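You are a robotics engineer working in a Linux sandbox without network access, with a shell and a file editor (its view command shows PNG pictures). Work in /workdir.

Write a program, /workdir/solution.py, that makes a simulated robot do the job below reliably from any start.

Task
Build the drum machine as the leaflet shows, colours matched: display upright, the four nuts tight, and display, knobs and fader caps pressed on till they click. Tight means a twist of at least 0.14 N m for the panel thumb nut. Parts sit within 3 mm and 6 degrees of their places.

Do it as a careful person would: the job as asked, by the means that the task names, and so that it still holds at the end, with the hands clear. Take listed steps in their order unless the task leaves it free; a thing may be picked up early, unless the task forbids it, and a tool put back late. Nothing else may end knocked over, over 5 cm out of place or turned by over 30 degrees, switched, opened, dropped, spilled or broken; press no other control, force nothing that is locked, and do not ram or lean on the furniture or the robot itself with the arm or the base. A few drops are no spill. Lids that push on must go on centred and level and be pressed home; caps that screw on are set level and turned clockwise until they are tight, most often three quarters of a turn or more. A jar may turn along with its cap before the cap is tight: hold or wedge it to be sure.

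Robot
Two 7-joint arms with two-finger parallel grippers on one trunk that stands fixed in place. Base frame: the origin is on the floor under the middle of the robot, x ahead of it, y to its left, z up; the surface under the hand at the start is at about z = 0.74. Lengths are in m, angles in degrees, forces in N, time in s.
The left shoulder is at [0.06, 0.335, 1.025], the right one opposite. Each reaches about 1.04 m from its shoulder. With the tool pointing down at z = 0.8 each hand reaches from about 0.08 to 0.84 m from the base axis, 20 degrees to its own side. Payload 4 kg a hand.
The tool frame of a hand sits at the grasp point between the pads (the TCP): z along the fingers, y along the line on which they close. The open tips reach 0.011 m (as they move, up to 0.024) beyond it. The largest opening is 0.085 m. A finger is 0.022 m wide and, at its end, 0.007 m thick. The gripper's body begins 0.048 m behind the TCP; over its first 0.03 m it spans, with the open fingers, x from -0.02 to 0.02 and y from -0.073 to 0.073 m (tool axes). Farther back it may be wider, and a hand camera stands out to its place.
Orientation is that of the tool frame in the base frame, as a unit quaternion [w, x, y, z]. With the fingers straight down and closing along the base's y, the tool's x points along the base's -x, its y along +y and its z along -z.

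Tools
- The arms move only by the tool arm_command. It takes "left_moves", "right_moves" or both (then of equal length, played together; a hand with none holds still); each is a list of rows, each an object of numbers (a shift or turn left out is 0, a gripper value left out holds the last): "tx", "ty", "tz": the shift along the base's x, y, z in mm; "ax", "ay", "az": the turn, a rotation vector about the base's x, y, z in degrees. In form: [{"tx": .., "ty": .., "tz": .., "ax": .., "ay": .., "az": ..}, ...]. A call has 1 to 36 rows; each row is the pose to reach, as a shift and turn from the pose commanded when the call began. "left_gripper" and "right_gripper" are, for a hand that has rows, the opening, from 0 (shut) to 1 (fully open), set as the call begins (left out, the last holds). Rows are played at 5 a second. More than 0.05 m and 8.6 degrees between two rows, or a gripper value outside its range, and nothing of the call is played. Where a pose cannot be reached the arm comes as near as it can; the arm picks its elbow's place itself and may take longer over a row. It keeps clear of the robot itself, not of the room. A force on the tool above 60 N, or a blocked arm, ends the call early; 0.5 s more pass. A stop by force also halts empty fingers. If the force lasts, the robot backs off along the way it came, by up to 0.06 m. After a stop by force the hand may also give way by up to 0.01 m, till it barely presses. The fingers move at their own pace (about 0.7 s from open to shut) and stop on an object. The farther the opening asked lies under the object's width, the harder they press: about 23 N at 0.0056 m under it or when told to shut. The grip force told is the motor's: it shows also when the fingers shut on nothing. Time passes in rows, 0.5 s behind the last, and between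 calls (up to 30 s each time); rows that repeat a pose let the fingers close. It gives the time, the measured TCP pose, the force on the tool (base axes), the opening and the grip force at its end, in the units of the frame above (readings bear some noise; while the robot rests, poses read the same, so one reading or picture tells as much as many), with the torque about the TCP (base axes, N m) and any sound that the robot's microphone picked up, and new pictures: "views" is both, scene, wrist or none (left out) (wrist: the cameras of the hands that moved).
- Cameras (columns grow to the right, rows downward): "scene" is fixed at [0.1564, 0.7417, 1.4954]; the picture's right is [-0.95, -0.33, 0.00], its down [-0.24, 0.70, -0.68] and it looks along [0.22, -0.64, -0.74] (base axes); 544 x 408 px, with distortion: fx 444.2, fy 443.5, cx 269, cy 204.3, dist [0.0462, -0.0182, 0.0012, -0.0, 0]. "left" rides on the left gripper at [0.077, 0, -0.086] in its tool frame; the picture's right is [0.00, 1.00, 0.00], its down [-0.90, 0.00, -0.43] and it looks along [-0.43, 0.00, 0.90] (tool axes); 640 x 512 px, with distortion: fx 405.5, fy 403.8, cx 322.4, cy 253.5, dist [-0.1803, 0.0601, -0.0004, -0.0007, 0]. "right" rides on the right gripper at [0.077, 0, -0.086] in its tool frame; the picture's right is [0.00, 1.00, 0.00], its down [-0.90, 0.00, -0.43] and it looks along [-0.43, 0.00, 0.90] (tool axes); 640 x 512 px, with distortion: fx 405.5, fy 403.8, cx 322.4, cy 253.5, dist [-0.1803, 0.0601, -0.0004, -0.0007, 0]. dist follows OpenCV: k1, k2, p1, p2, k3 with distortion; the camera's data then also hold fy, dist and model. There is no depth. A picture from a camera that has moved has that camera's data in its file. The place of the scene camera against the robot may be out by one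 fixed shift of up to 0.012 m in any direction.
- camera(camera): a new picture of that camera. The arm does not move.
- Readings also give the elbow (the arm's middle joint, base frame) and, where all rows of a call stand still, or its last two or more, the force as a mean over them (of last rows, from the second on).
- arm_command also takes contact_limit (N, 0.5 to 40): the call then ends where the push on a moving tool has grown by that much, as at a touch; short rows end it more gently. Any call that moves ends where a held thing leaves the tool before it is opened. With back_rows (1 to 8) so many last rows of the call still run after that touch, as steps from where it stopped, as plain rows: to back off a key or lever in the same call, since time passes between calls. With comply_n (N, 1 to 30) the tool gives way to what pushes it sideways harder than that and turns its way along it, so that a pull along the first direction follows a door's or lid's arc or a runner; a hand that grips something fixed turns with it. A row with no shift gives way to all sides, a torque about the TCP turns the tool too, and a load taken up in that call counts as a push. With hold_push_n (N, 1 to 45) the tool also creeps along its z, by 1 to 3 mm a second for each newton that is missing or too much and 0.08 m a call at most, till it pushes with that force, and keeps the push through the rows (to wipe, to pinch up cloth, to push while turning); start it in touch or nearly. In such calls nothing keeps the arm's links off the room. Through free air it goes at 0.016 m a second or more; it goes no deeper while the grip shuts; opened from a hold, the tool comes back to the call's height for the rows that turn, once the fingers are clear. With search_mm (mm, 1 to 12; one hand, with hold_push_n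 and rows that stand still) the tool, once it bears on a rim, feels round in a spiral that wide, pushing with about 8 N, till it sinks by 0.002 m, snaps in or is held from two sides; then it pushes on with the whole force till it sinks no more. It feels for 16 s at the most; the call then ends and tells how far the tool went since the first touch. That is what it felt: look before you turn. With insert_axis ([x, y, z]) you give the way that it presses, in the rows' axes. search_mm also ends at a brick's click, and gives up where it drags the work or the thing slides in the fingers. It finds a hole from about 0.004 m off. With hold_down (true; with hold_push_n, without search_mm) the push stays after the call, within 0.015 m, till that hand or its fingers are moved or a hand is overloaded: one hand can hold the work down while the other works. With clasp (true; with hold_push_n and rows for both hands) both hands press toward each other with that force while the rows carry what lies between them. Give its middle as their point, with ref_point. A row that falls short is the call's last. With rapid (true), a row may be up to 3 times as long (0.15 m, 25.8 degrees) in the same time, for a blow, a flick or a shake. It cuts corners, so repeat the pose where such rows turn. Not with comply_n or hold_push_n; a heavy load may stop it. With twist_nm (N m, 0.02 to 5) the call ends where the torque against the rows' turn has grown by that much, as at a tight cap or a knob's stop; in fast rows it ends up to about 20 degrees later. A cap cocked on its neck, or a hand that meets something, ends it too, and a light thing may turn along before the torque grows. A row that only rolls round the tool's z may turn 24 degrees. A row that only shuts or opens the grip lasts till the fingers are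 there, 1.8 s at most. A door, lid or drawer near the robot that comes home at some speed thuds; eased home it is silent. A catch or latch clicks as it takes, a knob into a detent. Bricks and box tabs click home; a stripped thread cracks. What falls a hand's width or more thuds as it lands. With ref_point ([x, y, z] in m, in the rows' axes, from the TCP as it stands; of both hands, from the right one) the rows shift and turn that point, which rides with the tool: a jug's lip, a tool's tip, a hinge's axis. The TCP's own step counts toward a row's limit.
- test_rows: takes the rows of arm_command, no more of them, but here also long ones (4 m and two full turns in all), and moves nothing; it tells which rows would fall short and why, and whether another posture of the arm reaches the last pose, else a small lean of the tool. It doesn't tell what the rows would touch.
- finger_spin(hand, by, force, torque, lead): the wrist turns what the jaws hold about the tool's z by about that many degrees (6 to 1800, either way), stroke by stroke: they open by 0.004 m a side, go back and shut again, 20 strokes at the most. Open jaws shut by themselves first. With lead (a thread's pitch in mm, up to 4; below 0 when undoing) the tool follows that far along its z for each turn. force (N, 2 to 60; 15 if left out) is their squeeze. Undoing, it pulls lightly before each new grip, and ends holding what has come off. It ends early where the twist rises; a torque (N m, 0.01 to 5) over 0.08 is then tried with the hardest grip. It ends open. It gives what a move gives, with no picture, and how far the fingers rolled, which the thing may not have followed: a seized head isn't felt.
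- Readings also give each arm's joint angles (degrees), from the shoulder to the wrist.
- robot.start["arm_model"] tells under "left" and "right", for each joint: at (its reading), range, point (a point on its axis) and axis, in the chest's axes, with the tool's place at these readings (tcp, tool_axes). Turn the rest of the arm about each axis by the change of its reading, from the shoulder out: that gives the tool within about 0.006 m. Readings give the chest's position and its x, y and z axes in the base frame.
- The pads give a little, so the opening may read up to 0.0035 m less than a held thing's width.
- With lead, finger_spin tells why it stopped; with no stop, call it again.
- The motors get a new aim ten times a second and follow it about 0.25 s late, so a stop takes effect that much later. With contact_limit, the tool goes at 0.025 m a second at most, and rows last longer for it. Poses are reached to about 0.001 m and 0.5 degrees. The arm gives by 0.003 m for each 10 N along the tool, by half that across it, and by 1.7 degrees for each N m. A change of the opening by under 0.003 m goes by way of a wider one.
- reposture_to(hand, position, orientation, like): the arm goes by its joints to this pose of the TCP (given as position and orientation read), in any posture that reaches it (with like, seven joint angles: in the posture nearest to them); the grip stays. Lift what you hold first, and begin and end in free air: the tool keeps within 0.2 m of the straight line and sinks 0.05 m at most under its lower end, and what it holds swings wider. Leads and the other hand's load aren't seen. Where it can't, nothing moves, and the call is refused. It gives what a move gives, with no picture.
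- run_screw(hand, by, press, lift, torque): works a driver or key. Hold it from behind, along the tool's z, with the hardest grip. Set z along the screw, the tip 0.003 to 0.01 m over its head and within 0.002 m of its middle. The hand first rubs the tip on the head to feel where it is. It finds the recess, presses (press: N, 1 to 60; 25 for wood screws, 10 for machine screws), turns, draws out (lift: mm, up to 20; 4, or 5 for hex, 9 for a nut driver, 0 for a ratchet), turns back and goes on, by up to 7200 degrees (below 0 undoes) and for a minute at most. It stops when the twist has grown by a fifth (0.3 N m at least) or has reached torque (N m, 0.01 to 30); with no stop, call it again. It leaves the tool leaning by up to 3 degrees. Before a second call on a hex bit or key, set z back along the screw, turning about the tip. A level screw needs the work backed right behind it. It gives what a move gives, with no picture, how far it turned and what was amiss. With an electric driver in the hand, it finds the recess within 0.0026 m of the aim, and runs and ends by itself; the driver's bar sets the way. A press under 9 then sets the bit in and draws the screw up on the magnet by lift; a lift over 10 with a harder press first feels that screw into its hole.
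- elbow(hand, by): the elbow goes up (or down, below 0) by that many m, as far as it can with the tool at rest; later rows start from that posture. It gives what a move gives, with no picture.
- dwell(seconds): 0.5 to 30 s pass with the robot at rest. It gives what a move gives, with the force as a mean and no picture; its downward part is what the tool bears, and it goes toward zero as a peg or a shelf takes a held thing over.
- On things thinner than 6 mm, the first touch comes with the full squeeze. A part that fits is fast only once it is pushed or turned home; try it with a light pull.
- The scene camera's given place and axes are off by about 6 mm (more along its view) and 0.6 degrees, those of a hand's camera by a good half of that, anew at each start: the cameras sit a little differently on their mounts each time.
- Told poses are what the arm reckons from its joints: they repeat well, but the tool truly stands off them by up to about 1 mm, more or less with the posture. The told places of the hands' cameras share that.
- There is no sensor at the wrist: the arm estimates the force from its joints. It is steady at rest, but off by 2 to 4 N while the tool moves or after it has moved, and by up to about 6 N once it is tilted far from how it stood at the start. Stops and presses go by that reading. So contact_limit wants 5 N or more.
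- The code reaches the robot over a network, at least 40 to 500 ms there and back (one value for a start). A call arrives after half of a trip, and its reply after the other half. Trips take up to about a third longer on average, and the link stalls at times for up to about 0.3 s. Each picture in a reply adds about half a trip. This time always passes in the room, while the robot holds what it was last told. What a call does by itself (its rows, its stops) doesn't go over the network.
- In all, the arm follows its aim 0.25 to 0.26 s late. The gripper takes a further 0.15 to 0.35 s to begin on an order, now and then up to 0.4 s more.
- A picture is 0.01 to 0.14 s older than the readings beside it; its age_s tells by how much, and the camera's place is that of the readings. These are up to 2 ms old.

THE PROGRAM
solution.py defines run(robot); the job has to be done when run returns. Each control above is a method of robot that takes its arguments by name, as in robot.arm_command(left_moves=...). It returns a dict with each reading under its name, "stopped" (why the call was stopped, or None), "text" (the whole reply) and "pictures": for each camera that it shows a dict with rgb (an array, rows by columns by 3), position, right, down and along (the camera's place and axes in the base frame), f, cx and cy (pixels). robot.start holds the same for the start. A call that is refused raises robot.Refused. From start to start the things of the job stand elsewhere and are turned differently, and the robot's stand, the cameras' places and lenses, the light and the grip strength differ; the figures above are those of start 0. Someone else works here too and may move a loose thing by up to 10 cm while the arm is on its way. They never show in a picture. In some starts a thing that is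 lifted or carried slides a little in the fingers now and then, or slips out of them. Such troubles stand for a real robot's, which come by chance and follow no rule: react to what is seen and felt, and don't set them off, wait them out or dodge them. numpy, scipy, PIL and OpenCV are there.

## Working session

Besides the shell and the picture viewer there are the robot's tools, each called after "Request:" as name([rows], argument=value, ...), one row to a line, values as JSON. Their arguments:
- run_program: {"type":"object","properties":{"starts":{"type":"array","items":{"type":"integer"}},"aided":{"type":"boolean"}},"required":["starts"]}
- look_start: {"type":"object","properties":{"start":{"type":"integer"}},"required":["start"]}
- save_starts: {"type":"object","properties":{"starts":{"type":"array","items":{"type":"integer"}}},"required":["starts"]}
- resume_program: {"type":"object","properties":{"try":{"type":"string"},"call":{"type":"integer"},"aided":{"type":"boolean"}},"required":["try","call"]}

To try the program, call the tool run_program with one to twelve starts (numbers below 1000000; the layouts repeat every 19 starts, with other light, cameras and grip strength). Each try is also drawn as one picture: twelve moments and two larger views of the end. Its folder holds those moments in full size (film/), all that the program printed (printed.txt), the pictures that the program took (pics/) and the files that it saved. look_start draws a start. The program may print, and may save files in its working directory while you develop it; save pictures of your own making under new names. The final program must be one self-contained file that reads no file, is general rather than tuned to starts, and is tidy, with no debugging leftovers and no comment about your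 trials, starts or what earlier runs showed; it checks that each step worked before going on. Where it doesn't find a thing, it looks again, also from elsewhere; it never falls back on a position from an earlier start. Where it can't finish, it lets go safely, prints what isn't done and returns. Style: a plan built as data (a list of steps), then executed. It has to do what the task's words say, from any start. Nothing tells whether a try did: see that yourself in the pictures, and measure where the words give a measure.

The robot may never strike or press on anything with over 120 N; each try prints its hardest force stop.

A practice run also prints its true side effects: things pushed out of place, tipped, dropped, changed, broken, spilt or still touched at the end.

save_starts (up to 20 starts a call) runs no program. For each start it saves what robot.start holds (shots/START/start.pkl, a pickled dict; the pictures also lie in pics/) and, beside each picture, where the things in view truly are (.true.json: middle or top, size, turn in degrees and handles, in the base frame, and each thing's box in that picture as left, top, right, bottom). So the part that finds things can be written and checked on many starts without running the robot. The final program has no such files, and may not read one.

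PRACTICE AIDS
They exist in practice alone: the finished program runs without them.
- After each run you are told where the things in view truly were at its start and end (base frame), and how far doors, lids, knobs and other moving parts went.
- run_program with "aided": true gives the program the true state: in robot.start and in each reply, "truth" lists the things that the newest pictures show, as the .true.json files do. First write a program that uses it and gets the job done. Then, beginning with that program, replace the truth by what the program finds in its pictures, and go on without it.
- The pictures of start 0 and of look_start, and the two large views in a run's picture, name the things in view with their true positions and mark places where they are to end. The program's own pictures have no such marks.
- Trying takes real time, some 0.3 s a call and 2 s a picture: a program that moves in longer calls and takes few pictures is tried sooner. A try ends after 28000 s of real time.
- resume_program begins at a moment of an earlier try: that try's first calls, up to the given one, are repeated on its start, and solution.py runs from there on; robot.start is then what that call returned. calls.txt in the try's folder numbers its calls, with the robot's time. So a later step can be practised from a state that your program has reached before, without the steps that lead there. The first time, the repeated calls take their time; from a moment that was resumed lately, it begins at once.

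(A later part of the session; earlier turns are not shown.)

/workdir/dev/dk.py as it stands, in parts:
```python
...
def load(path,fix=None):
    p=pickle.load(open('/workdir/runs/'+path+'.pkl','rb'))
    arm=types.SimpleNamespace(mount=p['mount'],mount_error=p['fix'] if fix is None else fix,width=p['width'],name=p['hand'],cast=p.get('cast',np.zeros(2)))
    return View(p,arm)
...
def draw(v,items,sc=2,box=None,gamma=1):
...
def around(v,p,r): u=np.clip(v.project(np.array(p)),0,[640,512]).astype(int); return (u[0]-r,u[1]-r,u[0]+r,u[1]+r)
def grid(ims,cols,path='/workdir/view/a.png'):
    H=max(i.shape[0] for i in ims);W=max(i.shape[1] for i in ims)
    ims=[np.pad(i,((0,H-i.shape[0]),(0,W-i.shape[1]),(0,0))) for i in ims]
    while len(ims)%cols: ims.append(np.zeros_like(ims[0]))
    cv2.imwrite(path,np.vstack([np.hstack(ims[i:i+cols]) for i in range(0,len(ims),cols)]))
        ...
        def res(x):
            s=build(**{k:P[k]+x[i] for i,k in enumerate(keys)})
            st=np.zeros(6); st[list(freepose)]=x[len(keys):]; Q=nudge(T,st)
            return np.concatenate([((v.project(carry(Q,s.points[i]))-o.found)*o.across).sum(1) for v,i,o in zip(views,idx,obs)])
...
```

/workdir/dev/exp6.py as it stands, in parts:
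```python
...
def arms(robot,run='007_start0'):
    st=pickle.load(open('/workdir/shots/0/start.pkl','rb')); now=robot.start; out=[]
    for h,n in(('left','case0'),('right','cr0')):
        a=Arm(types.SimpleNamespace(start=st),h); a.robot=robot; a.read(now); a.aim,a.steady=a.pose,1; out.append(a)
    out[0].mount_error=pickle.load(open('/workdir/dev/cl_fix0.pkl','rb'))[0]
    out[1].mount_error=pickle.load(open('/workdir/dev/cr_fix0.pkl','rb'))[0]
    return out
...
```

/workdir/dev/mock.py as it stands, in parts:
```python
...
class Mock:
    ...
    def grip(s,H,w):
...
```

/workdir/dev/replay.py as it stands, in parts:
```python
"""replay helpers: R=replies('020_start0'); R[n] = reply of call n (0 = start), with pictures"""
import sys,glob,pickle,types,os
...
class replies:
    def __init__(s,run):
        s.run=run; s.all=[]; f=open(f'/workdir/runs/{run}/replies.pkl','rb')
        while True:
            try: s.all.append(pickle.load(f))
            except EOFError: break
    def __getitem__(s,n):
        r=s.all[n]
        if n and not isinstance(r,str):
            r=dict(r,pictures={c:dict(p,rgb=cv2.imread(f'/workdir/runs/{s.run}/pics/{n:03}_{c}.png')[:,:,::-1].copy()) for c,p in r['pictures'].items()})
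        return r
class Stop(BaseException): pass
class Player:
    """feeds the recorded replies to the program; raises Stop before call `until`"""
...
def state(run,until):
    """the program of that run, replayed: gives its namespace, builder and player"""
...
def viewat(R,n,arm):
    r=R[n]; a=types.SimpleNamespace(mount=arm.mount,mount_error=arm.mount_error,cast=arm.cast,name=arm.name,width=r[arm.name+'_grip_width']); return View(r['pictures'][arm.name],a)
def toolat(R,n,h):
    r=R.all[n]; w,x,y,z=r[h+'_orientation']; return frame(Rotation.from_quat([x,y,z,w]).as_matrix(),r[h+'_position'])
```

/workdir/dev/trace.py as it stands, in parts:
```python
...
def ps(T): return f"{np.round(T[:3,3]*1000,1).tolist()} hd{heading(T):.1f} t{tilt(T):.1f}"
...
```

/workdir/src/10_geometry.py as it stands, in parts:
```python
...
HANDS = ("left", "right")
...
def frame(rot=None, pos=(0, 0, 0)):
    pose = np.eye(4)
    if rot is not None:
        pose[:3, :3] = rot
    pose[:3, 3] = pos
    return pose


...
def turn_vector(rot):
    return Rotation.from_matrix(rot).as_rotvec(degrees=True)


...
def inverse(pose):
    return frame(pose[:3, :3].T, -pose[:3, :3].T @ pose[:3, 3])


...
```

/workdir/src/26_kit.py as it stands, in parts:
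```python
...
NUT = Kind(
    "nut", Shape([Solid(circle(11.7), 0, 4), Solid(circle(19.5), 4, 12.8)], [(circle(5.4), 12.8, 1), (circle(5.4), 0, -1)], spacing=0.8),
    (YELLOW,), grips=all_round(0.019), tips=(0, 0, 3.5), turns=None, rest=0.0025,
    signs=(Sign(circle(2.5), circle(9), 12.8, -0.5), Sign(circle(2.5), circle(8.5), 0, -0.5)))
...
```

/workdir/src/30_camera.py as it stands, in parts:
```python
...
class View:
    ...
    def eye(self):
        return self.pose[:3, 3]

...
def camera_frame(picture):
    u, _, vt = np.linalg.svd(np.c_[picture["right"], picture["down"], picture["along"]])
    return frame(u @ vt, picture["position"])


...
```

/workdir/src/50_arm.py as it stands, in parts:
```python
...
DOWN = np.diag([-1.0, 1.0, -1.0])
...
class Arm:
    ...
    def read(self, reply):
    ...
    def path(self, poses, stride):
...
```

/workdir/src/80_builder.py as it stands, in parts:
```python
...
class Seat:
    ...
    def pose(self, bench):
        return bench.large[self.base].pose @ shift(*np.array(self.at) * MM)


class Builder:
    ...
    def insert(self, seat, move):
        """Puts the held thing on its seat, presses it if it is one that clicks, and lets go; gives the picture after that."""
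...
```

View /workdir/runs/020_start10/film.png

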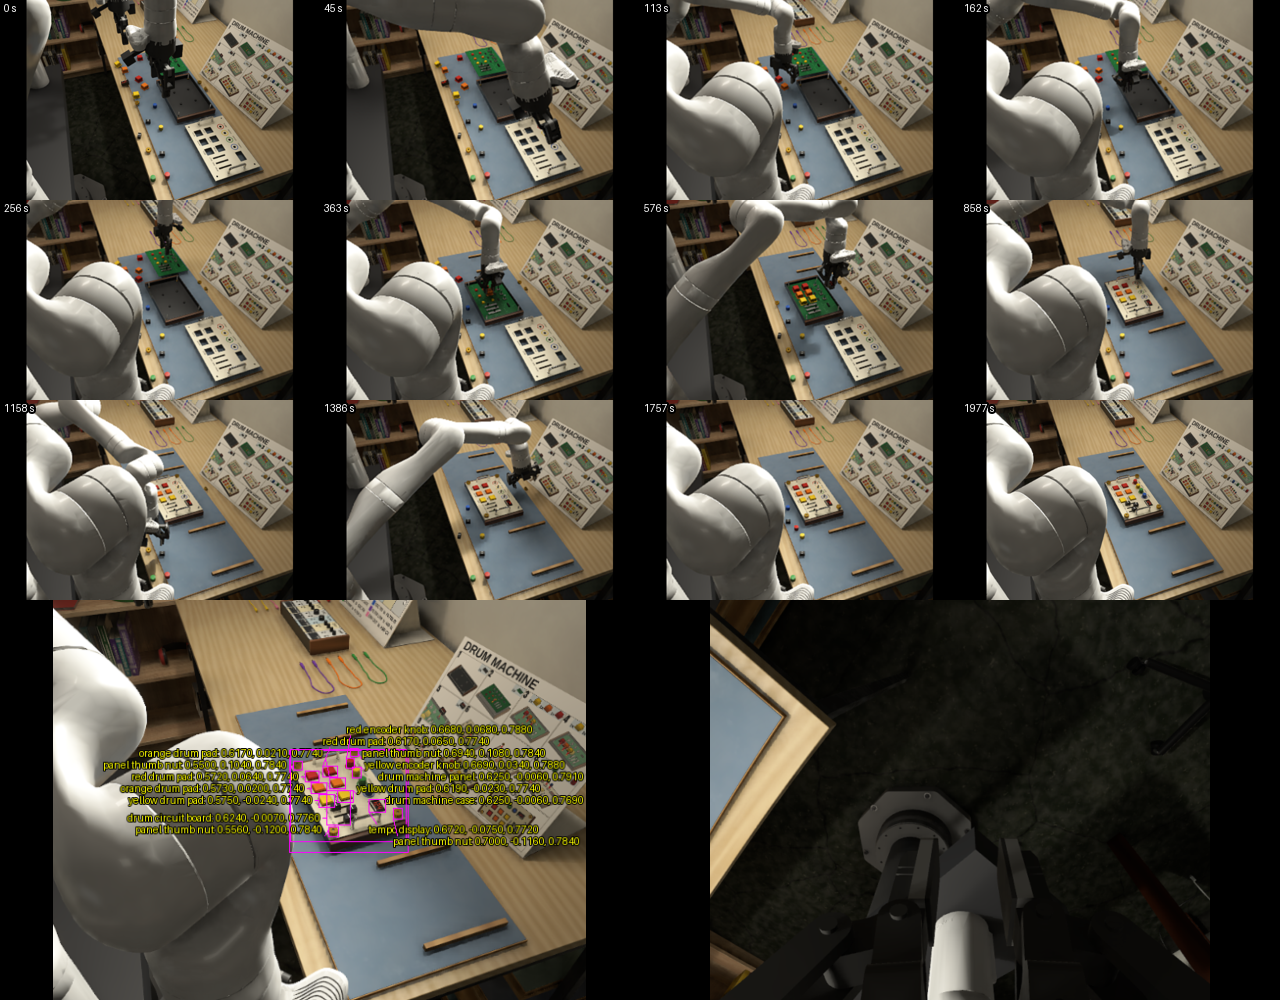

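```bash
cd /workdir; python3 - <<'E'
s=open('dev/replay.py').read()
s=s.replace("""            except EOFError: break
""","""            except EOFError: break
        s.files={}
        for c in ('left','right'):
            fs=sorted(glob.glob(f'/workdir/runs/{run}/pics/*_{c}.png'),key=lambda f:int(os.path.basename(f).split('_')[0]))
            ns=[n for n,r in enumerate(s.all) if not isinstance(r,str) and c in r['pictures']]
            assert len(fs)==len(ns),(len(fs),len(ns))
            s.files.update({(n,c):f for n,f in zip(ns,fs)})
""")
s=s.replace("cv2.imread(f'/workdir/runs/{s.run}/pics/{n:03}_{c}.png')","cv2.imread(s.files[n,c])")
open('dev/replay.py','w').write(s)
E
cat > /tmp/t2.py <<'E'
import sys; sys.path.insert(0,'/workdir/dev')
from replay import *
import time; t=time.time()
m,b,p=state('020_start10',229); R=p.R; L=b.rig.arms[0]
print(time.time()-t, p.n)
mv=b.carried; print('nut',ps(mv.thing.pose)); print('want',ps(mv.thing.pose@mv.grip.pose@frame(DOWN)))
for n in range(221,234): print(n,ps(toolat(R,n,'left')@frame(DOWN)),R.all[n]['time'],[q['age_s'] for q in R.all[n]['pictures'].values()],R.all[n]['left_grip_width'])
ims=[]
for n in (224,228):
    v=viewat(R,n,L); print(n,'tool by cam',ps(inverse(toolat(R,n,'left'))@v.tool))
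    P=mv.thing.pose if n==224 else v.tool@inverse(mv.grip.pose)
    ims.append(draw(v,[(NUT.shape,P),(v.fingers,v.tool)],3,around(v,P[:3,3],110)))
    if n==228:
        D=b.bench.deck; ims.append(draw(v,[(D.kind.shape,D.pose)],1))
grid(ims,3)
E
python3 /tmp/t2.py
```

```text
bring the case within reach: the case is still too far away
put the board in place: the board is not in its place
27.432848691940308 228
nut [511.78 166.91 747.26] hd 2.34 tilt 0.00
want [511.78 166.91 774.41] hd -177.66 tilt 0.00
221 [503.8 178.6 824.5] hd 120.09 tilt 14.88 695.1 [0.129] 0.0275
222 [512.1 165.7 810.3] hd 99.66 tilt 0.16 698.3 [0.13] 0.0847
223 [511.8 166.4 810.7] hd -140.38 tilt 0.16 702.5 [0.116] 0.0847
224 [511.8 167.3 824.8] hd -177.59 tilt 0.26 706.5 [0.134] 0.0273
225 [511.9 167.  774. ] hd -177.59 tilt 0.26 709.7 [] 0.0273
226 [511.8 167.  774. ] hd -177.59 tilt 0.26 711.0 [] 0.0196
227 [511.7 167.2 789.3] hd -177.59 tilt 0.26 712.0 [] 0.0196
228 [693.  107.2 836. ] hd -178.74 tilt 0.26 715.5 [0.124] 0.0196
229 [696.6 108.  813.3] hd -178.17 tilt 0.26 718.7 [] 0.0196
230 [696.8 107.6 813.2] hd -177.71 tilt 0.36 720.3 [] 0.0196
231 [693.3 107.6 806.4] hd -177.82 tilt 0.72 725.1 [] 0.0196
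232 [693.3 107.6 806.3] hd -177.82 tilt 0.72 726.6 [] 0.0231
233 [692.1 107.1 856.5] hd -177.82 tilt 0.72 728.2 [0.124] 0.0231
224 tool by cam [ 1.12 -0.48  0.14] hd 0.06 tilt 0.16
228 tool by cam [ 1.17 -0.56  0.25] hd -0.01 tilt 0.13
```

```bash
cd /workdir; cat > /tmp/t3.py <<'E'
import sys; sys.path.insert(0,'/workdir/dev')
from replay import *
np.set_printoptions(precision=2,suppress=True,linewidth=200)
for run in ('020_start10','020_start0','020_start3','020_start8'):
    R=replies(run)
    for h in HANDS:
        M=[(n,inverse(toolat(R,n,h))@camera_frame(r['pictures'][h])) for n,r in enumerate(R.all) if not isinstance(r,str) and h in r['pictures']]
        T=np.array([np.r_[m[:3,3]*1e3,turn_vector(m[:3,:3]@M[5][1][:3,:3].T)] for n,m in M])
        print(run,h,len(T),'start',T[0],'mean',T[1:].mean(0),'sd',T[1:].std(0))
        if run.endswith('10') and h=='left': print(np.c_[[n for n,_ in M],T][:25])
E
python3 /tmp/t3.py; cat start0/pics/000_left.json
```

```text
020_start10 left 125 start [ 76.37   0.3  -86.25   0.03   0.08  -0.03] mean [ 76.94  -0.26 -86.15  -0.03   0.13   0.  ] sd [0.51 0.4  0.18 0.06 0.05 0.05]
[[  0.    76.37   0.3  -86.25   0.03   0.08  -0.03]
 [  3.    77.62  -0.16 -85.89  -0.01   0.16   0.07]
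 [  4.    77.27  -0.13 -85.95  -0.01   0.09  -0.  ]
 [  5.    77.37  -0.43 -85.94  -0.07   0.16  -0.03]
 [  6.    77.51   0.02 -85.61   0.02   0.16   0.06]
 [ 18.    76.73   0.53 -86.13   0.     0.     0.  ]
 [ 19.    77.16   0.29 -86.23  -0.11   0.08  -0.  ]
 [ 20.    77.21  -0.4  -86.3   -0.     0.26  -0.06]
 [ 21.    76.56  -0.84 -86.    -0.03   0.15  -0.08]
 [ 22.    75.7    0.04 -86.28   0.     0.18  -0.03]
 [ 23.    76.44  -0.48 -86.21  -0.     0.11   0.1 ]
 [ 24.    77.45   0.1  -86.17  -0.11   0.09   0.04]
 [ 25.    77.21   0.05 -86.05   0.01   0.1    0.02]
 [ 26.    76.32  -0.6  -85.91   0.01   0.16  -0.03]
 [ 27.    76.51  -0.72 -86.02   0.03   0.08  -0.1 ]
 [ 28.    77.71  -0.33 -85.96  -0.06   0.05   0.05]
 [ 29.    76.79  -0.33 -86.28   0.01   0.11   0.03]
 [ 36.    76.54  -0.38 -86.13   0.01   0.23   0.03]
 [ 37.    76.41  -0.63 -86.22  -0.04   0.2    0.07]
 [ 44.    76.68  -0.59 -86.13  -0.1    0.14   0.05]
 [ 45.    76.42  -0.46 -86.13   0.01   0.23  -0.02]
 [ 50.    76.83  -0.65 -86.19  -0.02   0.13  -0.  ]
 [ 51.    76.03  -0.3  -86.09  -0.02   0.06  -0.04]
 [ 52.    76.91  -0.83 -86.41  -0.07   0.15   0.04]
 [ 53.    77.44   0.16 -86.07  -0.14   0.07  -0.05]]
020_start10 right 76 start [ 77.53   0.37 -86.15   0.06  -0.07   0.05] mean [ 76.57  -0.3  -86.13   0.02  -0.02   0.05] sd [0.61 0.57 0.2  0.04 0.05 0.05]
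020_start0 left 138 start [ 75.8    0.1  -85.9    0.05   0.05  -0.05] mean [ 77.12  -0.24 -86.17  -0.04   0.12  -0.02] sd [0.47 0.53 0.17 0.07 0.06 0.05]
020_start0 right 27 start [ 77.53   0.9  -86.26   0.09   0.08  -0.06] mean [ 76.69  -0.56 -86.17  -0.05   0.11  -0.02] sd [0.77 0.6  0.17 0.07 0.08 0.04]
020_start3 left 68 start [ 76.2    0.65 -86.     0.    -0.01   0.02] mean [ 76.98  -0.28 -86.15   0.01   0.03  -0.02] sd [0.56 0.42 0.17 0.05 0.04 0.05]
020_start3 right 38 start [ 77.73   0.32 -85.86   0.1    0.03  -0.12] mean [ 76.63  -0.3  -86.19   0.06   0.06  -0.08] sd [0.69 0.61 0.25 0.05 0.04 0.05]
020_start8 left 69 start [ 77.3   -0.78 -86.    -0.02   0.09  -0.02] mean [ 76.72   0.32 -86.18  -0.11   0.14   0.04] sd [0.58 0.5  0.15 0.08 0.07 0.04]
020_start8 right 21 start [ 75.63  -0.05 -86.15   0.14   0.03   0.08] mean [ 77.34   0.15 -86.03  -0.03   0.02   0.01] sd [0.74 0.66 0.23 0.07 0.05 0.05]
{"position": [0.4451, 0.1541, 1.1037], "right": [0.0012, 1.0, -0.0015], "down": [0.9025, -0.0004, 0.4307], "along": [0.4307, -0.0019, -0.9025], "f": 405.5, "cx": 322.4, "cy": 253.5, "fy": 403.8, "dist": [-0.1803, 0.0601, -0.0004, -0.0007, 0], "model": "radial", "age_s": 0.095}
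```

View /workdir/view/a.png

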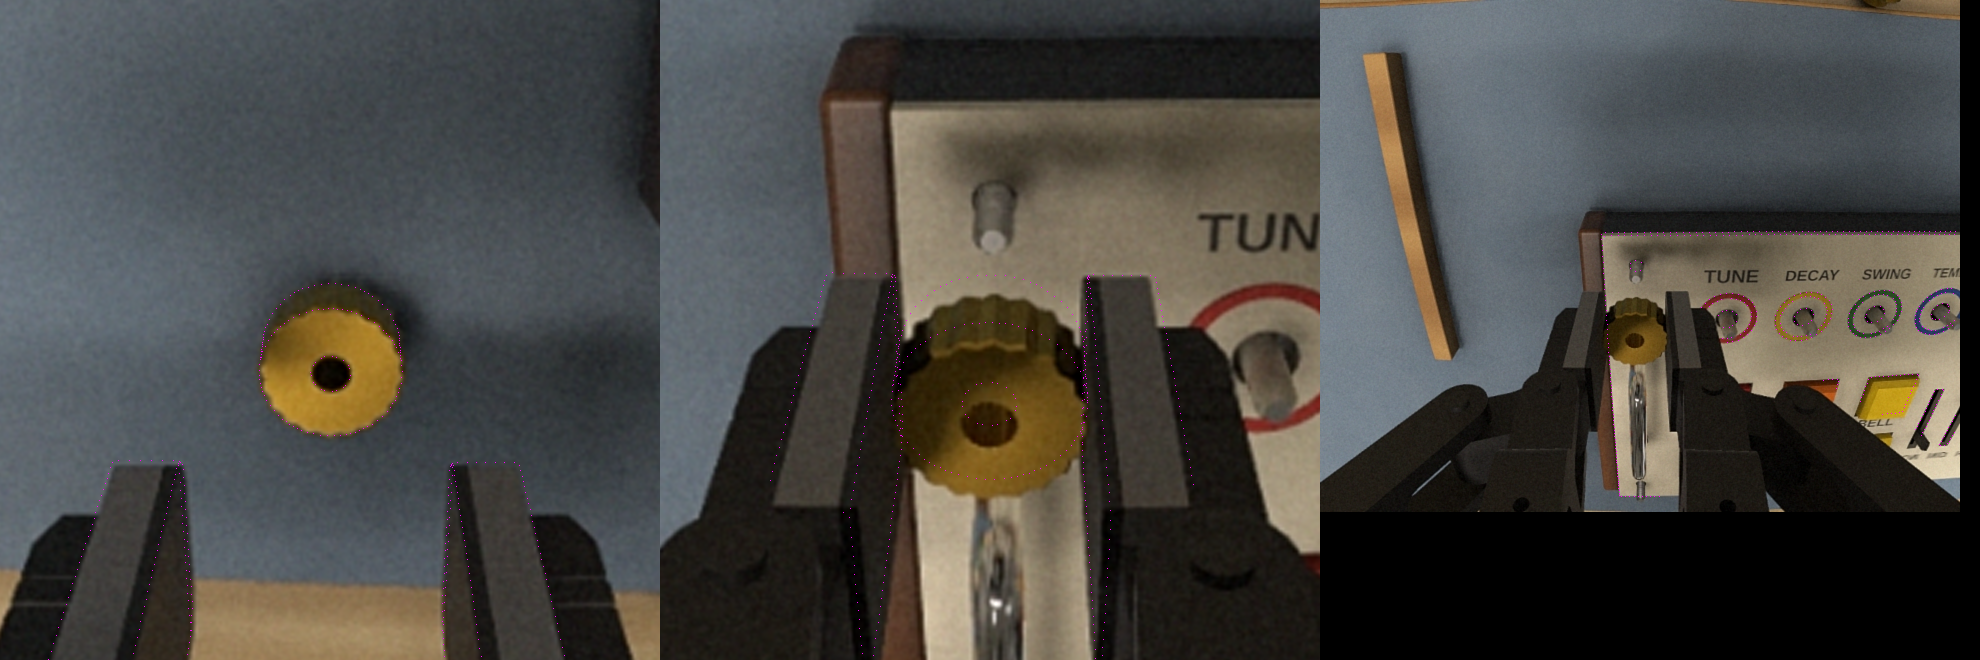

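```bash
cd /workdir; cat > /tmp/t3.py <<'E'
import sys; sys.path.insert(0,'/workdir/dev')
from replay import *
np.set_printoptions(precision=2,suppress=True,linewidth=200)
for run in ('020_start10','020_start0','020_start3','020_start8'):
    R=replies(run)
    for h in HANDS:
        ns=[n for n,r in enumerate(R.all) if not isinstance(r,str) and h in r['pictures']]
        A=[];B=[];rots=[]
        for n in ns:
            T=toolat(R,n,h); C=camera_frame(R.all[n]['pictures'][h])
            A.append(np.c_[C[:3,:3],np.eye(3)]); B.append((C[:3,3]-T[:3,3])*1e3); rots.append(T[:3,:3].T@C[:3,:3])
        A=np.array(A);B=np.array(B)
        M=Rotation.from_matrix(rots).mean().as_matrix()
        Aa=A.reshape(-1,6); x=np.linalg.lstsq(Aa,B.ravel(),rcond=None)[0]; res=(B-A@x)
        # rotation: world-fixed part
        d=np.array([turn_vector(camera_frame(R.all[n]['pictures'][h])[:3,:3]@M.T@toolat(R,n,h)[:3,:3].T) for n in ns])
        print(run,h,'mount',M@x[:3],'eps',x[3:],'res sd',res.std(0),'max',np.abs(res).max(0),'start',res[0],'| rot mean',d.mean(0),'sd',d.std(0))
E
python3 /tmp/t3.py; python3 - <<'E'
import pickle
st=pickle.load(open('/workdir/shots/0/start.pkl','rb'))
print({k:v for k,v in st.items() if k not in('pictures','arm_model','text','truth')})
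print({k:v for k,v in st['pictures']['left'].items() if k!='rgb'})
E
```

```text
020_start10 left mount [ 76.8    0.01 -85.87] eps [0.63 0.27 0.29] res sd [0.14 0.18 0.15] max [0.39 0.36 0.43] start [-0.13 -0.02  0.15] | rot mean [-0.02 -0.02  0.  ] sd [0.05 0.04 0.05]
020_start10 right mount [ 76.8   -0.04 -85.9 ] eps [-0.74  0.39  0.22] res sd [0.15 0.13 0.17] max [0.34 0.36 0.53] start [ 0.08 -0.04  0.1 ] | rot mean [-0.01 -0.02 -0.  ] sd [0.05 0.05 0.05]
020_start0 left mount [ 76.73   0.   -86.16] eps [ 0.87 -0.14  0.01] res sd [0.14 0.15 0.17] max [0.43 0.47 0.42] start [ 0.16  0.14 -0.19] | rot mean [-0.04 -0.04 -0.  ] sd [0.05 0.05 0.04]
020_start0 right mount [ 76.76  -0.08 -86.12] eps [-0.42  0.86  0.03] res sd [0.18 0.12 0.14] max [0.37 0.34 0.28] start [-0.3  -0.05  0.14] | rot mean [-0.06 -0.04 -0.  ] sd [0.05 0.06 0.04]
020_start3 left mount [ 76.79   0.02 -86.12] eps [0.55 0.53 0.04] res sd [0.14 0.16 0.17] max [0.38 0.43 0.33] start [ 0.09  0.07 -0.11] | rot mean [ 0.01 -0.02  0.  ] sd [0.04 0.05 0.05]
020_start3 right mount [ 76.81   0.02 -86.16] eps [-0.92  0.27 -0.01] res sd [0.16 0.12 0.18] max [0.47 0.25 0.35] start [ 0.03  0.03 -0.27] | rot mean [ 0.01 -0.01  0.  ] sd [0.04 0.04 0.05]
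020_start8 left mount [ 76.8   -0.02 -86.32] eps [-0.36 -0.8  -0.14] res sd [0.14 0.18 0.15] max [0.36 0.49 0.37] start [-0.05 -0.   -0.11] | rot mean [-0.07 -0.03 -0.  ] sd [0.05 0.05 0.04]
020_start8 right mount [ 76.79  -0.07 -86.47] eps [ 1.21 -0.09 -0.31] res sd [0.2  0.18 0.12] max [0.41 0.39 0.24] start [-0.06 -0.22 -0.02] | rot mean [-0.05 -0.02 -0.01] sd [0.05 0.05 0.05]
{'stopped': None, 'time': 0.0, 'left_position': [0.5209, 0.154, 1.0178], 'left_orientation': [0.0, 0.0, 1.0, 0.0], 'left_contact_force': [0.0, 0.0, 0.0], 'left_ft_torque': [0.0, 0.0, 0.0], 'left_grip_width': 0.0853, 'left_finger_force': 0.1, 'left_joint angles': [4.4, 29.2, -27.4, 76.3, 13.3, 77.6, 148.4], 'left_elbow': [0.2631, 0.3209, 1.3929], 'right_position': [0.4637, -0.2841, 1.077], 'right_orientation': [0.001, 0.0, 1.0, 0.0], 'right_contact_force': [0.0, 0.0, 0.0], 'right_ft_torque': [0.0, 0.0, 0.0], 'right_grip_width': 0.0853, 'right_finger_force': 0.1, 'right_joint angles': [-40.8, 31.8, -79.8, 84.2, 31.4, 89.5, 142.6], 'right_elbow': [0.2169, -0.4799, 1.386], 'chest position': [-0.0, -0.0001, 1.0248], 'chest axes': [[1.0, 0.0004, 0.0], [-0.0004, 1.0, 0.0], [0.0, 0.0, 1.0]]}
{'position': array([0.4451, 0.1541, 1.1037]), 'right': array([ 0.0012,  1.    , -0.0015]), 'down': array([ 9.025e-01, -4.000e-04,  4.307e-01]), 'along': array([ 0.4307, -0.0019, -0.9025]), 'f': 405.5, 'cx': 322.4, 'cy': 253.5, 'fy': 403.8, 'dist': array([-0.1803,  0.0601, -0.0004, -0.0007,  0.    ]), 'model': 'radial', 'age_s': 0.095}
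```

```bash
cd /workdir; cat dev/mock.py; cat dev/mk.sh; ls -l --time-style=full-iso runs/020_start10/pics | awk 'NR%40==0{print $7,$9}'
```

```text
import sys,time,pickle,glob,types,os
os.environ['OMP_NUM_THREADS']=os.environ['OPENBLAS_NUM_THREADS']='1'
for _f in sorted(glob.glob('/workdir/src/*.py')): exec(compile(open(_f).read(),_f,'exec'))
cv2.setNumThreads(1)
RGB={RED:(200,35,30),ORANGE:(235,115,25),YELLOW:(240,205,30),GREEN:(25,140,62),BLUE:(30,80,210),BLACK:(27,27,29),CREAM:(197,189,165),WOOD:(183,163,122),BLUE_MAT:(115,133,148)}
DARK,WHITE=(12,12,12),(225,225,220)
def mark(o,z,c): return (Solid(o,z-.06,z+.06),c)
def skinned(kind,col):
    S=[(s,RGB[col]) for s in kind.shape.solids]
    if kind is NUT: S+=[mark(circle(5.4),z,(70,55,10)) for z in (0,12.8)]
    if kind is KNOB: S+=[mark(circle(6.5),0,tuple(c//3 for c in RGB[col]))]
    if kind is CAP: S+=[mark(oblong(11,2),15,WHITE)]
    if kind is DISPLAY: S+=[mark(oblong(30.2,2.5,0,-8),17.2,WHITE),mark(oblong(28,13,0,1.5),17.2,(45,22,22)),mark(oblong(22.6,7.6),0,DARK)]
    if kind is CASE:
        S=[(s,(120,65,25) if i<2 else (170,150,80) if i>6 else (45,45,48)) for i,(s,c) in enumerate(S)]
        S+=[(Solid(oblong(2,.2,x,-85),12,20),WHITE) for x in range(-108,-27,5)]
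    if kind is BOARD: S=[S[0]]+[(s,(40,40,40) if i<4 else (150,150,150)) for i,(s,c) in enumerate(S[1:])]+[mark(circle(6,*at),0,DARK) for at in POSTS.values()]
    if kind is PANEL:
        S=[S[0]]+[(s,(150,150,155)) for s,c in S[1:]]
        for at in SHAFTS.values(): S+=[(Solid(circle(25.8,*at),0,.03),DARK),(Solid(circle(21.2,*at),0,.05),RGB[CREAM]),mark(circle(9,*at),.02,DARK)]
        S+=[mark(o,0,(60,70,70)) for o in [circle(5.2,*at) for at in POSTS.values()]+[oblong(28.1,28.1,*at) for at in STEMS]+[oblong(38.4,24.4,*HEADER)]+[oblong(5.4,47.5,x,-28) for x,_ in LEVERS.values()]]
    return S
class Body:
    def __init__(s,kind,col,pose,skin_=None):
        s.kind,s.col,s.pose=kind,col,pose; s.skin=skin_ or skinned(kind,col); s.solids=kind.shape.solids if kind else [x for x,_ in s.skin]
        s.seat=None; s.home=False; s.turns=0; s.hitable=True
        s.points=skin(s.solids,.002 if kind in SMALL_KINDS else .004) if kind in SMALL_KINDS+(BOARD,PANEL,CASE) else np.zeros((0,3))
    def depth(s,P):
        Q=carry(inverse(s.pose),P); lo,hi=Q.min(0),Q.max(0); d=-1
        for x in s.solids:
            if (x.corners.max(0)>lo).all() and (x.corners.min(0)<hi).all(): d=max(d,x.depth(Q).max())
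        return d
class Refused(Exception): pass
class Mock:
    Refused=Refused
    def __init__(s,seed,trouble=''):
        s.rng=r=np.random.default_rng(seed); s.trouble=trouble; s.t=0; s.pics=0; s.calls=0; s.sound=None
        st=pickle.load(open('/workdir/shots/0/start.pkl','rb')); s.st=st
        s.h={}
        for h in HANDS:
            a=Arm(types.SimpleNamespace(start=st),h); p=st['pictures'][h]
            K=np.array([[p['f'],0,p['cx']],[0,p['fy'],p['cy']],[0,0,1]]); uv=np.stack(np.meshgrid(np.arange(640.),np.arange(512.)),-1).reshape(-1,1,2)
            f=cv2.undistortPointsIter(uv,K,p['dist'],None,None,(cv2.TERM_CRITERIA_COUNT,20,0))[:,0]
            s.h[h]=types.SimpleNamespace(a=a,cmd=a.pose,pose=a.pose,joints=a.joints,width=STROKE,held=None,rel=None,pic=p,view=View(p,a),rays=np.c_[f,np.ones(len(f))].reshape(512,640,3).astype(np.float32),
                err=nudge(np.eye(4),r.normal(size=6)*[.002,.002,.002,.004,.004,.004]),carry=0)
        cx=[.53,.48,.60,.68][seed%4]; cy=r.uniform(-.03,.05); mx=cx-.064; R=turn(Z,-90); top=.7487
        s.mat=Body(MAT,BLUE_MAT,frame(R,(mx,cy,top)))
        table=Body(None,None,np.eye(4),[(Solid(oblong(800,1700,mx*1000-260+400,0),700,740),RGB[WOOD])])
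        leaf=Body(None,None,np.eye(4),[(Solid(oblong(6,300,cx*1000+200,200),740,960,oblong(6,300,cx*1000+280,200)),(215,215,212))])
        s.case=Body(CASE,BLACK,frame(turn(Z,-90+r.uniform(-4,4)+180*(seed%5==3)),(cx,cy,top)))
        s.board=Body(BOARD,GREEN,frame(R,(cx+.02,cy+.29,.763))); s.panel=Body(PANEL,CREAM,frame(R,(cx+.017,cy-.29,.764)))
        s.fixed=[table,s.mat,leaf]+[Body(RAILS[b.kind],WOOD,b.pose.copy()) for b in (s.board,s.panel)]
        s.parts=[]; s.bodies=s.fixed+[s.case,s.board,s.panel]
        want=[(PAD,c) for c in (RED,ORANGE,YELLOW)*2]+[(DISPLAY,BLACK)]+[(NUT,YELLOW)]*4+[(KNOB,c) for c in SHAFTS]+[(CAP,BLACK)]*3
        odd={6:turn(X,90) if seed%2 else None,7:turn(X,90),8:turn(X,180) if seed%3==0 else None,12:turn(X,90) if seed%3==1 else None}
        for i,(k,c) in enumerate(want):
            b=Body(k,c,None)
            for _ in range(999):
                y=cy+.42-i*.047+r.uniform(-.1,.1); x=r.uniform(max(.24,mx-.21),cx-.115)
                if i==7 and seed%2==0: x,y=cx+.127,cy+.04
                b.pose=frame(turn(Z,r.uniform(0,360))@(odd.get(i) if odd.get(i) is not None else np.eye(3)),(x,y,.76))
                if k is PAD and abs(x-(mx-.164))<.012: b.pose=frame(turn(Y,-20)@b.pose[:3,:3],(mx-.164-.004,y,.76))
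                elif abs(x-(mx-.164))<.024: continue
                if all(np.linalg.norm(o.pose[:2,3]-b.pose[:2,3])>(.05 if PAD in(k,o.kind) or DISPLAY in (k,o.kind) else .034) for o in s.parts) and abs(y-cy)<.44: break
            s.fall(b); s.parts.append(b); s.bodies.append(b)
        s.start=s.reply(None,[]); s.start['arm_model']=st['arm_model']; s.start['pictures']=st['pictures']
    def seats(s,b):
        base={BOARD:(s.case,[(0,0,14)]),PANEL:(s.case,[(0,0,29)]),PAD:(s.board,[(*a,0) for a in STEMS]),DISPLAY:(s.board,[(*HEADER,0)]),NUT:(s.case,[(*a,29) for a in POSTS.values()]),KNOB:(s.board,[(*a,15) for a in SHAFTS.values()]),CAP:(s.board,[(*a,15) for a in LEVERS.values()])}.get(b.kind)
        for at in base[1] if base else ():
            P=base[0].pose@shift(*np.array(at)*MM); off=inverse(P)@b.pose
            if np.linalg.norm(off[:2,3])<(.0012 if not s.search else .003) and tilt(off)<5 and (b.kind.turns is None or min(abs((heading(off)-t+90)%180-90) for t in b.kind.turns)<(4 if b.kind in SMALL_KINDS else .6)): return P,off[2,3]
        return None,None
    search=False
    def fall(s,b):
        b.pose=shift(z=.03)@b.pose
        for step in (.002,.0001):
            while max(o.depth(carry(b.pose,b.points)-Z*step) for o in s.bodies if o is not b)<0 and b.pose[2,3]>.7: b.pose=shift(z=-step)@b.pose
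    def settle(s,b):
        P,z=s.seats(b)
        if P is not None and z<.016:
            b.seat=P; b.pose=frame(level(b.pose)[:3,:3],P[:3,3]+Z*(0 if b.home or b.kind is PANEL else b.kind.rest)); return
        R=b.pose[:3,:3]; up=R[2]; c=carry(b.pose,b.kind.middle)
        if b.kind.turns is None and abs(up[2])<.7: n=unit(up*[1,1,0])
        else: k=2 if b.kind.turns is None else np.abs(up).argmax(); n=np.eye(3)[k]*np.sign(up[k])
        ax=np.cross(R@n,Z); R=turn(ax,np.degrees(np.arcsin(np.linalg.norm(ax))))@R
        b.pose=frame(R,c-R@b.kind.middle-Z*.02); s.fall(b)
    def render(s,H):
        cam=H.pose@H.a.mount@H.err; img=np.full((512,640,3),22,np.float32); zb=np.full((512,640),9,np.float32)
        fingers=Body(None,None,H.pose,[(x,(70,70,72) if i%4<2 else (20,20,22)) for i,x in enumerate(finger_shape(H.width).solids)])
        for b in s.bodies+[fingers]:
            T=inverse(b.pose)@cam; Ti=inverse(T)
            for x,col in b.skin:
                C=carry(Ti,x.corners)
                if C[:,2].max()<.01: continue
                if x.radius>.045 or C[:,2].min()<.01: box=(0,0,640,512)
                else:
                    q=C[:,:2]/C[:,2:]
                    if (q.min(0)>1.05).any() or (q.max(0)<-1.05).any(): continue
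                    u=H.view.pixels(np.c_[np.clip(q,-1.05,1.05),np.ones(len(q))]); box=np.clip(np.r_[u.min(0)-6,u.max(0)+6],0,[640,512,640,512]).astype(int)
                sl=np.s_[box[1]:box[3],box[0]:box[2]]
                if not zb[sl].size: continue
                rate=np.tensordot((x.normals@T[:3,:3]).astype(np.float32),H.rays[sl],(1,2)); room=(x.offsets-x.normals@T[:3,3]).astype(np.float32)
                t=room[:,None,None]/np.where(rate==0,1e-9,rate); tin=np.where(rate<0,t,-9); en=tin.max(0); hit=(en<np.where(rate>0,t,9).min(0))&(en>0)&(en<zb[sl])
                if hit.any():
                    shade=.68+.32*np.clip(x.normals@b.pose[:3,:3].T@unit([.3,.2,1]),-.3,1)
                    img[sl][hit]=shade[tin[:,hit].argmax(0)][:,None]*col; zb[sl][hit]=en[hit]
        img=np.clip(cv2.GaussianBlur(img,(0,0),.8)+s.rng.normal(0,1.5,img.shape),0,255).astype(np.uint8)
        told=H.pose@H.a.mount; s.pics+=1; s.last=img
        return dict(H.pic,rgb=img,position=told[:3,3],right=told[:3,0],down=told[:3,1],along=told[:3,2])
    def reply(s,stop,views):
        s.t+=.85; s.calls+=1
        r={'stopped':stop,'text':f'heard: {s.sound}' if s.sound else '','time':s.t,'chest position':s.st['chest position'],'chest axes':s.st['chest axes'],'pictures':{h:s.render(s.h[h]) for h in views}}; s.sound=None
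        for h,H in s.h.items():
            x,y,z,w=Rotation.from_matrix(H.pose[:3,:3]).as_quat()
            r.update({h+'_position':H.pose[:3,3].tolist(),h+'_orientation':[w,x,y,z],h+'_joint angles':list(H.joints),h+'_contact_force':[0,0,0],h+'_grip_width':H.width})
        return r
    def hits(s,H,pose):
        pts=carry(pose,np.concatenate(finger_skins(round(H.width/MM)))); b=H.held
        if pts[:,2].min()>.83 and pts[:,0].max()<s.case.pose[0,3]+.19: return None
        for o in s.bodies:
            if o is not b and not(o is s.panel and abs(H.width-.02)<.008 and np.linalg.norm(carry(inverse(o.pose),pose[:3,3])[:2]+.006)<.003) and o.depth(pts)>.0004: return f'fingers on {o.kind.name if o.kind else "table/leaflet"}'
        if b:
            b.pose=pose@H.rel; P,z=s.seats(b)
            if P is not None: return 'seat' if z<(0 if b.home else b.kind.rest)-(.001 if b.kind is PANEL else 0) else None
            for o in s.bodies:
                if o is not b and b is not s.case and max(o.depth(carry(b.pose,b.points)),b.depth(carry(o.pose,o.points)) if len(o.points) else -1)>.0004: return f'{b.kind.name} on {o.kind.name if o.kind else "table"}'
    def put(s,H,pose):
        H.pose=pose
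        if H.held: H.held.pose=pose@H.rel
    def grip(s,H,w):
        s.t+=.5
        if w>H.width:
            H.width=w
            if H.held: b,H.held=H.held,None; b is s.case or s.settle(b)
            hit=s.hits(H,H.pose)
            if hit: print(f'!! [{s.t:.0f}] opening: {hit}')
        elif not H.held:
            for b in s.bodies[:4:-1]:
                Q=carry(inverse(H.pose)@b.pose,b.points); Q=Q[(abs(Q[:,0])<.011)&(Q[:,2]<tip_reach(H.width-.008))&(Q[:,2]>-.01)&(abs(Q[:,1])<H.width/2)]
                if b is s.panel: Q=Q[abs(Q[:,1])<.0085]
                if len(Q) and np.ptp(Q[:,1])>w:
                    H.width=.0155 if b is s.panel else np.ptp(Q[:,1]); H.held=b; H.carry=0
                    H.rel=shift(y=0 if b is s.panel else -(Q[:,1].max()+Q[:,1].min())/2)@inverse(H.pose)@b.pose; s.put(H,H.pose); return
            H.width=w
    def arm_command(s,**k):
        h='left' if 'left_moves' in k else 'right'; H=s.h[h]; rows=k[h+'_moves']; assert 1<=len(rows)<=36
        if h+'_gripper' in k and abs(k[h+'_gripper']*STROKE-H.width)>1e-4: s.grip(H,k[h+'_gripper']*STROKE)
        start=last=H.cmd; stop=None
        if 'hold_push_n' in k:
            s.t+=1.6; b=H.held
            if b and 'search_mm' in k:
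                s.search=True; P,z=s.seats(b); s.search=False; s.t+=6
                if P is not None: s.put(H,shift(*(P-b.pose)[:2,3])@H.pose)
            for _ in range(160):
                if s.hits(H,H.pose@shift(z=.0002)): break
                s.put(H,H.pose@shift(z=.0002))
            s.put(H,H.pose)
            b=b or next((o for o in s.parts if o.seat is not None and np.linalg.norm((o.pose-H.pose)[:2,3])<.005),None)
            if b and b.kind.push and not b.home and s.seats(b)[0] is not None and k['hold_push_n']>(18 if 'weak' in s.trouble else 10):
                b.home=True; s.sound='snap'; s.put(H,H.pose@shift(z=b.kind.rest))
                if not H.held: b.pose=shift(z=-b.kind.rest)@b.pose
            H.cmd=H.pose; return s.reply(None,[])
        for n,r in enumerate(rows):
            v=[r['ax'],r['ay'],r['az']]; pose=frame(turn(v,np.linalg.norm(v))@start[:3,:3],start[:3,3]+np.array([r['tx'],r['ty'],r['tz']])*MM); d,a=gap(last,pose)
            assert d<.0501 and a<(24 if last[:3,2]@pose[:3,2]>1-1e-6 else 8.6),(d,a)
            s.t+=max(.2,d/.025 if 'contact_limit' in k else 0)
            if H.a.stretch(pose)>.734: print(f'!! [{s.t:.0f}] out of reach {H.a.stretch(pose):.3f}')
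            m=int(d/(.0005 if 'contact_limit' in k else .012))+1
            for j in range(m):
                p=blend(last,pose,(j+1)/m); hit=s.hits(H,p) if d>1e-6 or a>1e-3 else None
                if hit and p[2,3]<H.pose[2,3]+1e-5:
                    s.put(H,H.pose); stop=None if 'contact_limit' in k and gap(H.pose,pose)[0]<.0025 and n==len(rows)-1 else 'force'
                    if hit!='seat': print(f'{"  " if "contact_limit" in k else "!!"} [{s.t:.0f}] {hit} at',np.round(p[:3,3],3))
                    break
                s.put(H,p)
            else:
                last=pose; b=H.held
                if b and d>.02 and pose[2,3]>.82:
                    if 'slip' in s.trouble and s.rng.random()<.03: H.rel=shift(x=s.rng.normal()*.002,z=s.rng.uniform(0,.004))@H.rel@frame(turn(H.rel[1,:3],s.rng.normal()*(6 if b.kind in SMALL_KINDS else 2))); print(f'** [{s.t:.0f}] slip {b.kind.name}')
                    if 'drop' in s.trouble and s.rng.random()<.012 and b.kind in SMALL_KINDS:
                        H.held=None; H.width=0; b.pose=shift(*s.rng.normal(size=2)*.01,-.03)@b.pose@frame(turn(s.rng.normal(size=3),s.rng.uniform(0,70))); s.settle(b); print(f'** [{s.t:.0f}] drop {b.kind.name} at',np.round(b.pose[:3,3],3),round(tilt(b.pose))); stop='left the tool'; break
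                continue
            break
        H.cmd=H.pose if stop else pose
        q=H.a.solve(H.pose[:3,3],H.pose[:3,2])
        if q: H.joints=np.r_[q[0][:6],H.a.side*heading(inverse(q[1])@H.pose)]
        if 'move' in s.trouble and len(rows)>8 and not H.held and s.rng.random()<.06 and s.t>120:
            b=min((o for o in s.parts if o.seat is None),key=lambda o:np.linalg.norm((o.pose-H.pose)[:2,3]),default=None)
            for _ in range(50 if b else 0):
                P=shift(*s.rng.uniform(-.07,.07,2))@b.pose
                if .25<P[0,3]<s.case.pose[0,3]-.12 and all(np.linalg.norm((o.pose-P)[:2,3])>.05 for o in s.parts): b.pose=P; s.fall(b); print(f'** [{s.t:.0f}] moved {b.kind.name}'); break
        return s.reply(stop,[h] if k.get('views') else [])
    def reposture_to(s,hand,position,orientation,like):
        H=s.h[hand]; w,x,y,z=orientation; s.put(H,frame(Rotation.from_quat([x,y,z,w]).as_matrix(),position)); s.t+=np.abs(like-H.joints).max()/30; H.cmd=H.pose; H.joints=np.array(like); print(f'   [{s.t:.0f}] reposture'); return s.reply(None,[])
    def finger_spin(s,hand,by,force,torque,lead):
        H=s.h[hand]; s.grip(H,0); b=H.held; s.t+=58; stop=None; s.put(H,shift(z=-.001)@H.pose)
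        if b and s.seats(b)[0] is not None:
            b.turns+=1
            if b.turns>2: b.home=True; stop='the twist at the wrist rose'; s.t-=25
        s.grip(H,H.width+.009); H.cmd=H.pose; return s.reply(stop,[])
    def verdict(s):
        bad=[b.kind.name for b in [s.board,s.panel]+s.parts if b.seat is None or ((b.kind.push or b.kind is NUT) and not b.home) or (b.kind.turns==(0,) and gap(b.pose,b.seat)[1]>6)]
        print(f'END t={s.t:.0f} calls={s.calls} pics={s.pics} cpu={time.process_time():.0f} bad={bad}')
if __name__=='__main__':
    m=Mock(int(sys.argv[1]),' '.join(sys.argv[2:]))
    if 'v' in sys.argv:
        _p=perform
        def perform(b,st): r=_p(b,st); print(f'[{m.t:.0f}] {st.title}',flush=True); return r
    try: run(m)
    finally: m.verdict(); cv2.imwrite(f'/workdir/view/m{sys.argv[1]}.png',m.last[:,:,::-1])
#!/bin/bash
# mk.sh "seed opts" "seed opts" : run mocks two at a time, show the notable lines
cd /workdir; printf '%s\n' "$@" | xargs -P2 -I{} sh -c 'timeout 1500 python3 -u dev/mock.py {} > "view/m_{}.txt" 2>&1'
for a in "$@"; do echo "== $a"; grep -v '^\[' "view/m_$a.txt" | grep -v reposture | cut -c1-150 | tail -${N:-25}; echo "repostures $(grep -c reposture "view/m_$a.txt")"; done
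00:00:00.000000000 032_left.json
00:00:00.000000000 092_left.json
00:00:00.000000000 124_left.json
00:00:00.000000000 170_left.json
00:00:00.000000000 218_right.json
00:00:00.000000000 266_left.json
00:00:00.000000000 322_left.json
00:00:00.000000000 382_right.json
00:00:00.000000000 431_right.json
00:00:00.000000000 476_right.json
```

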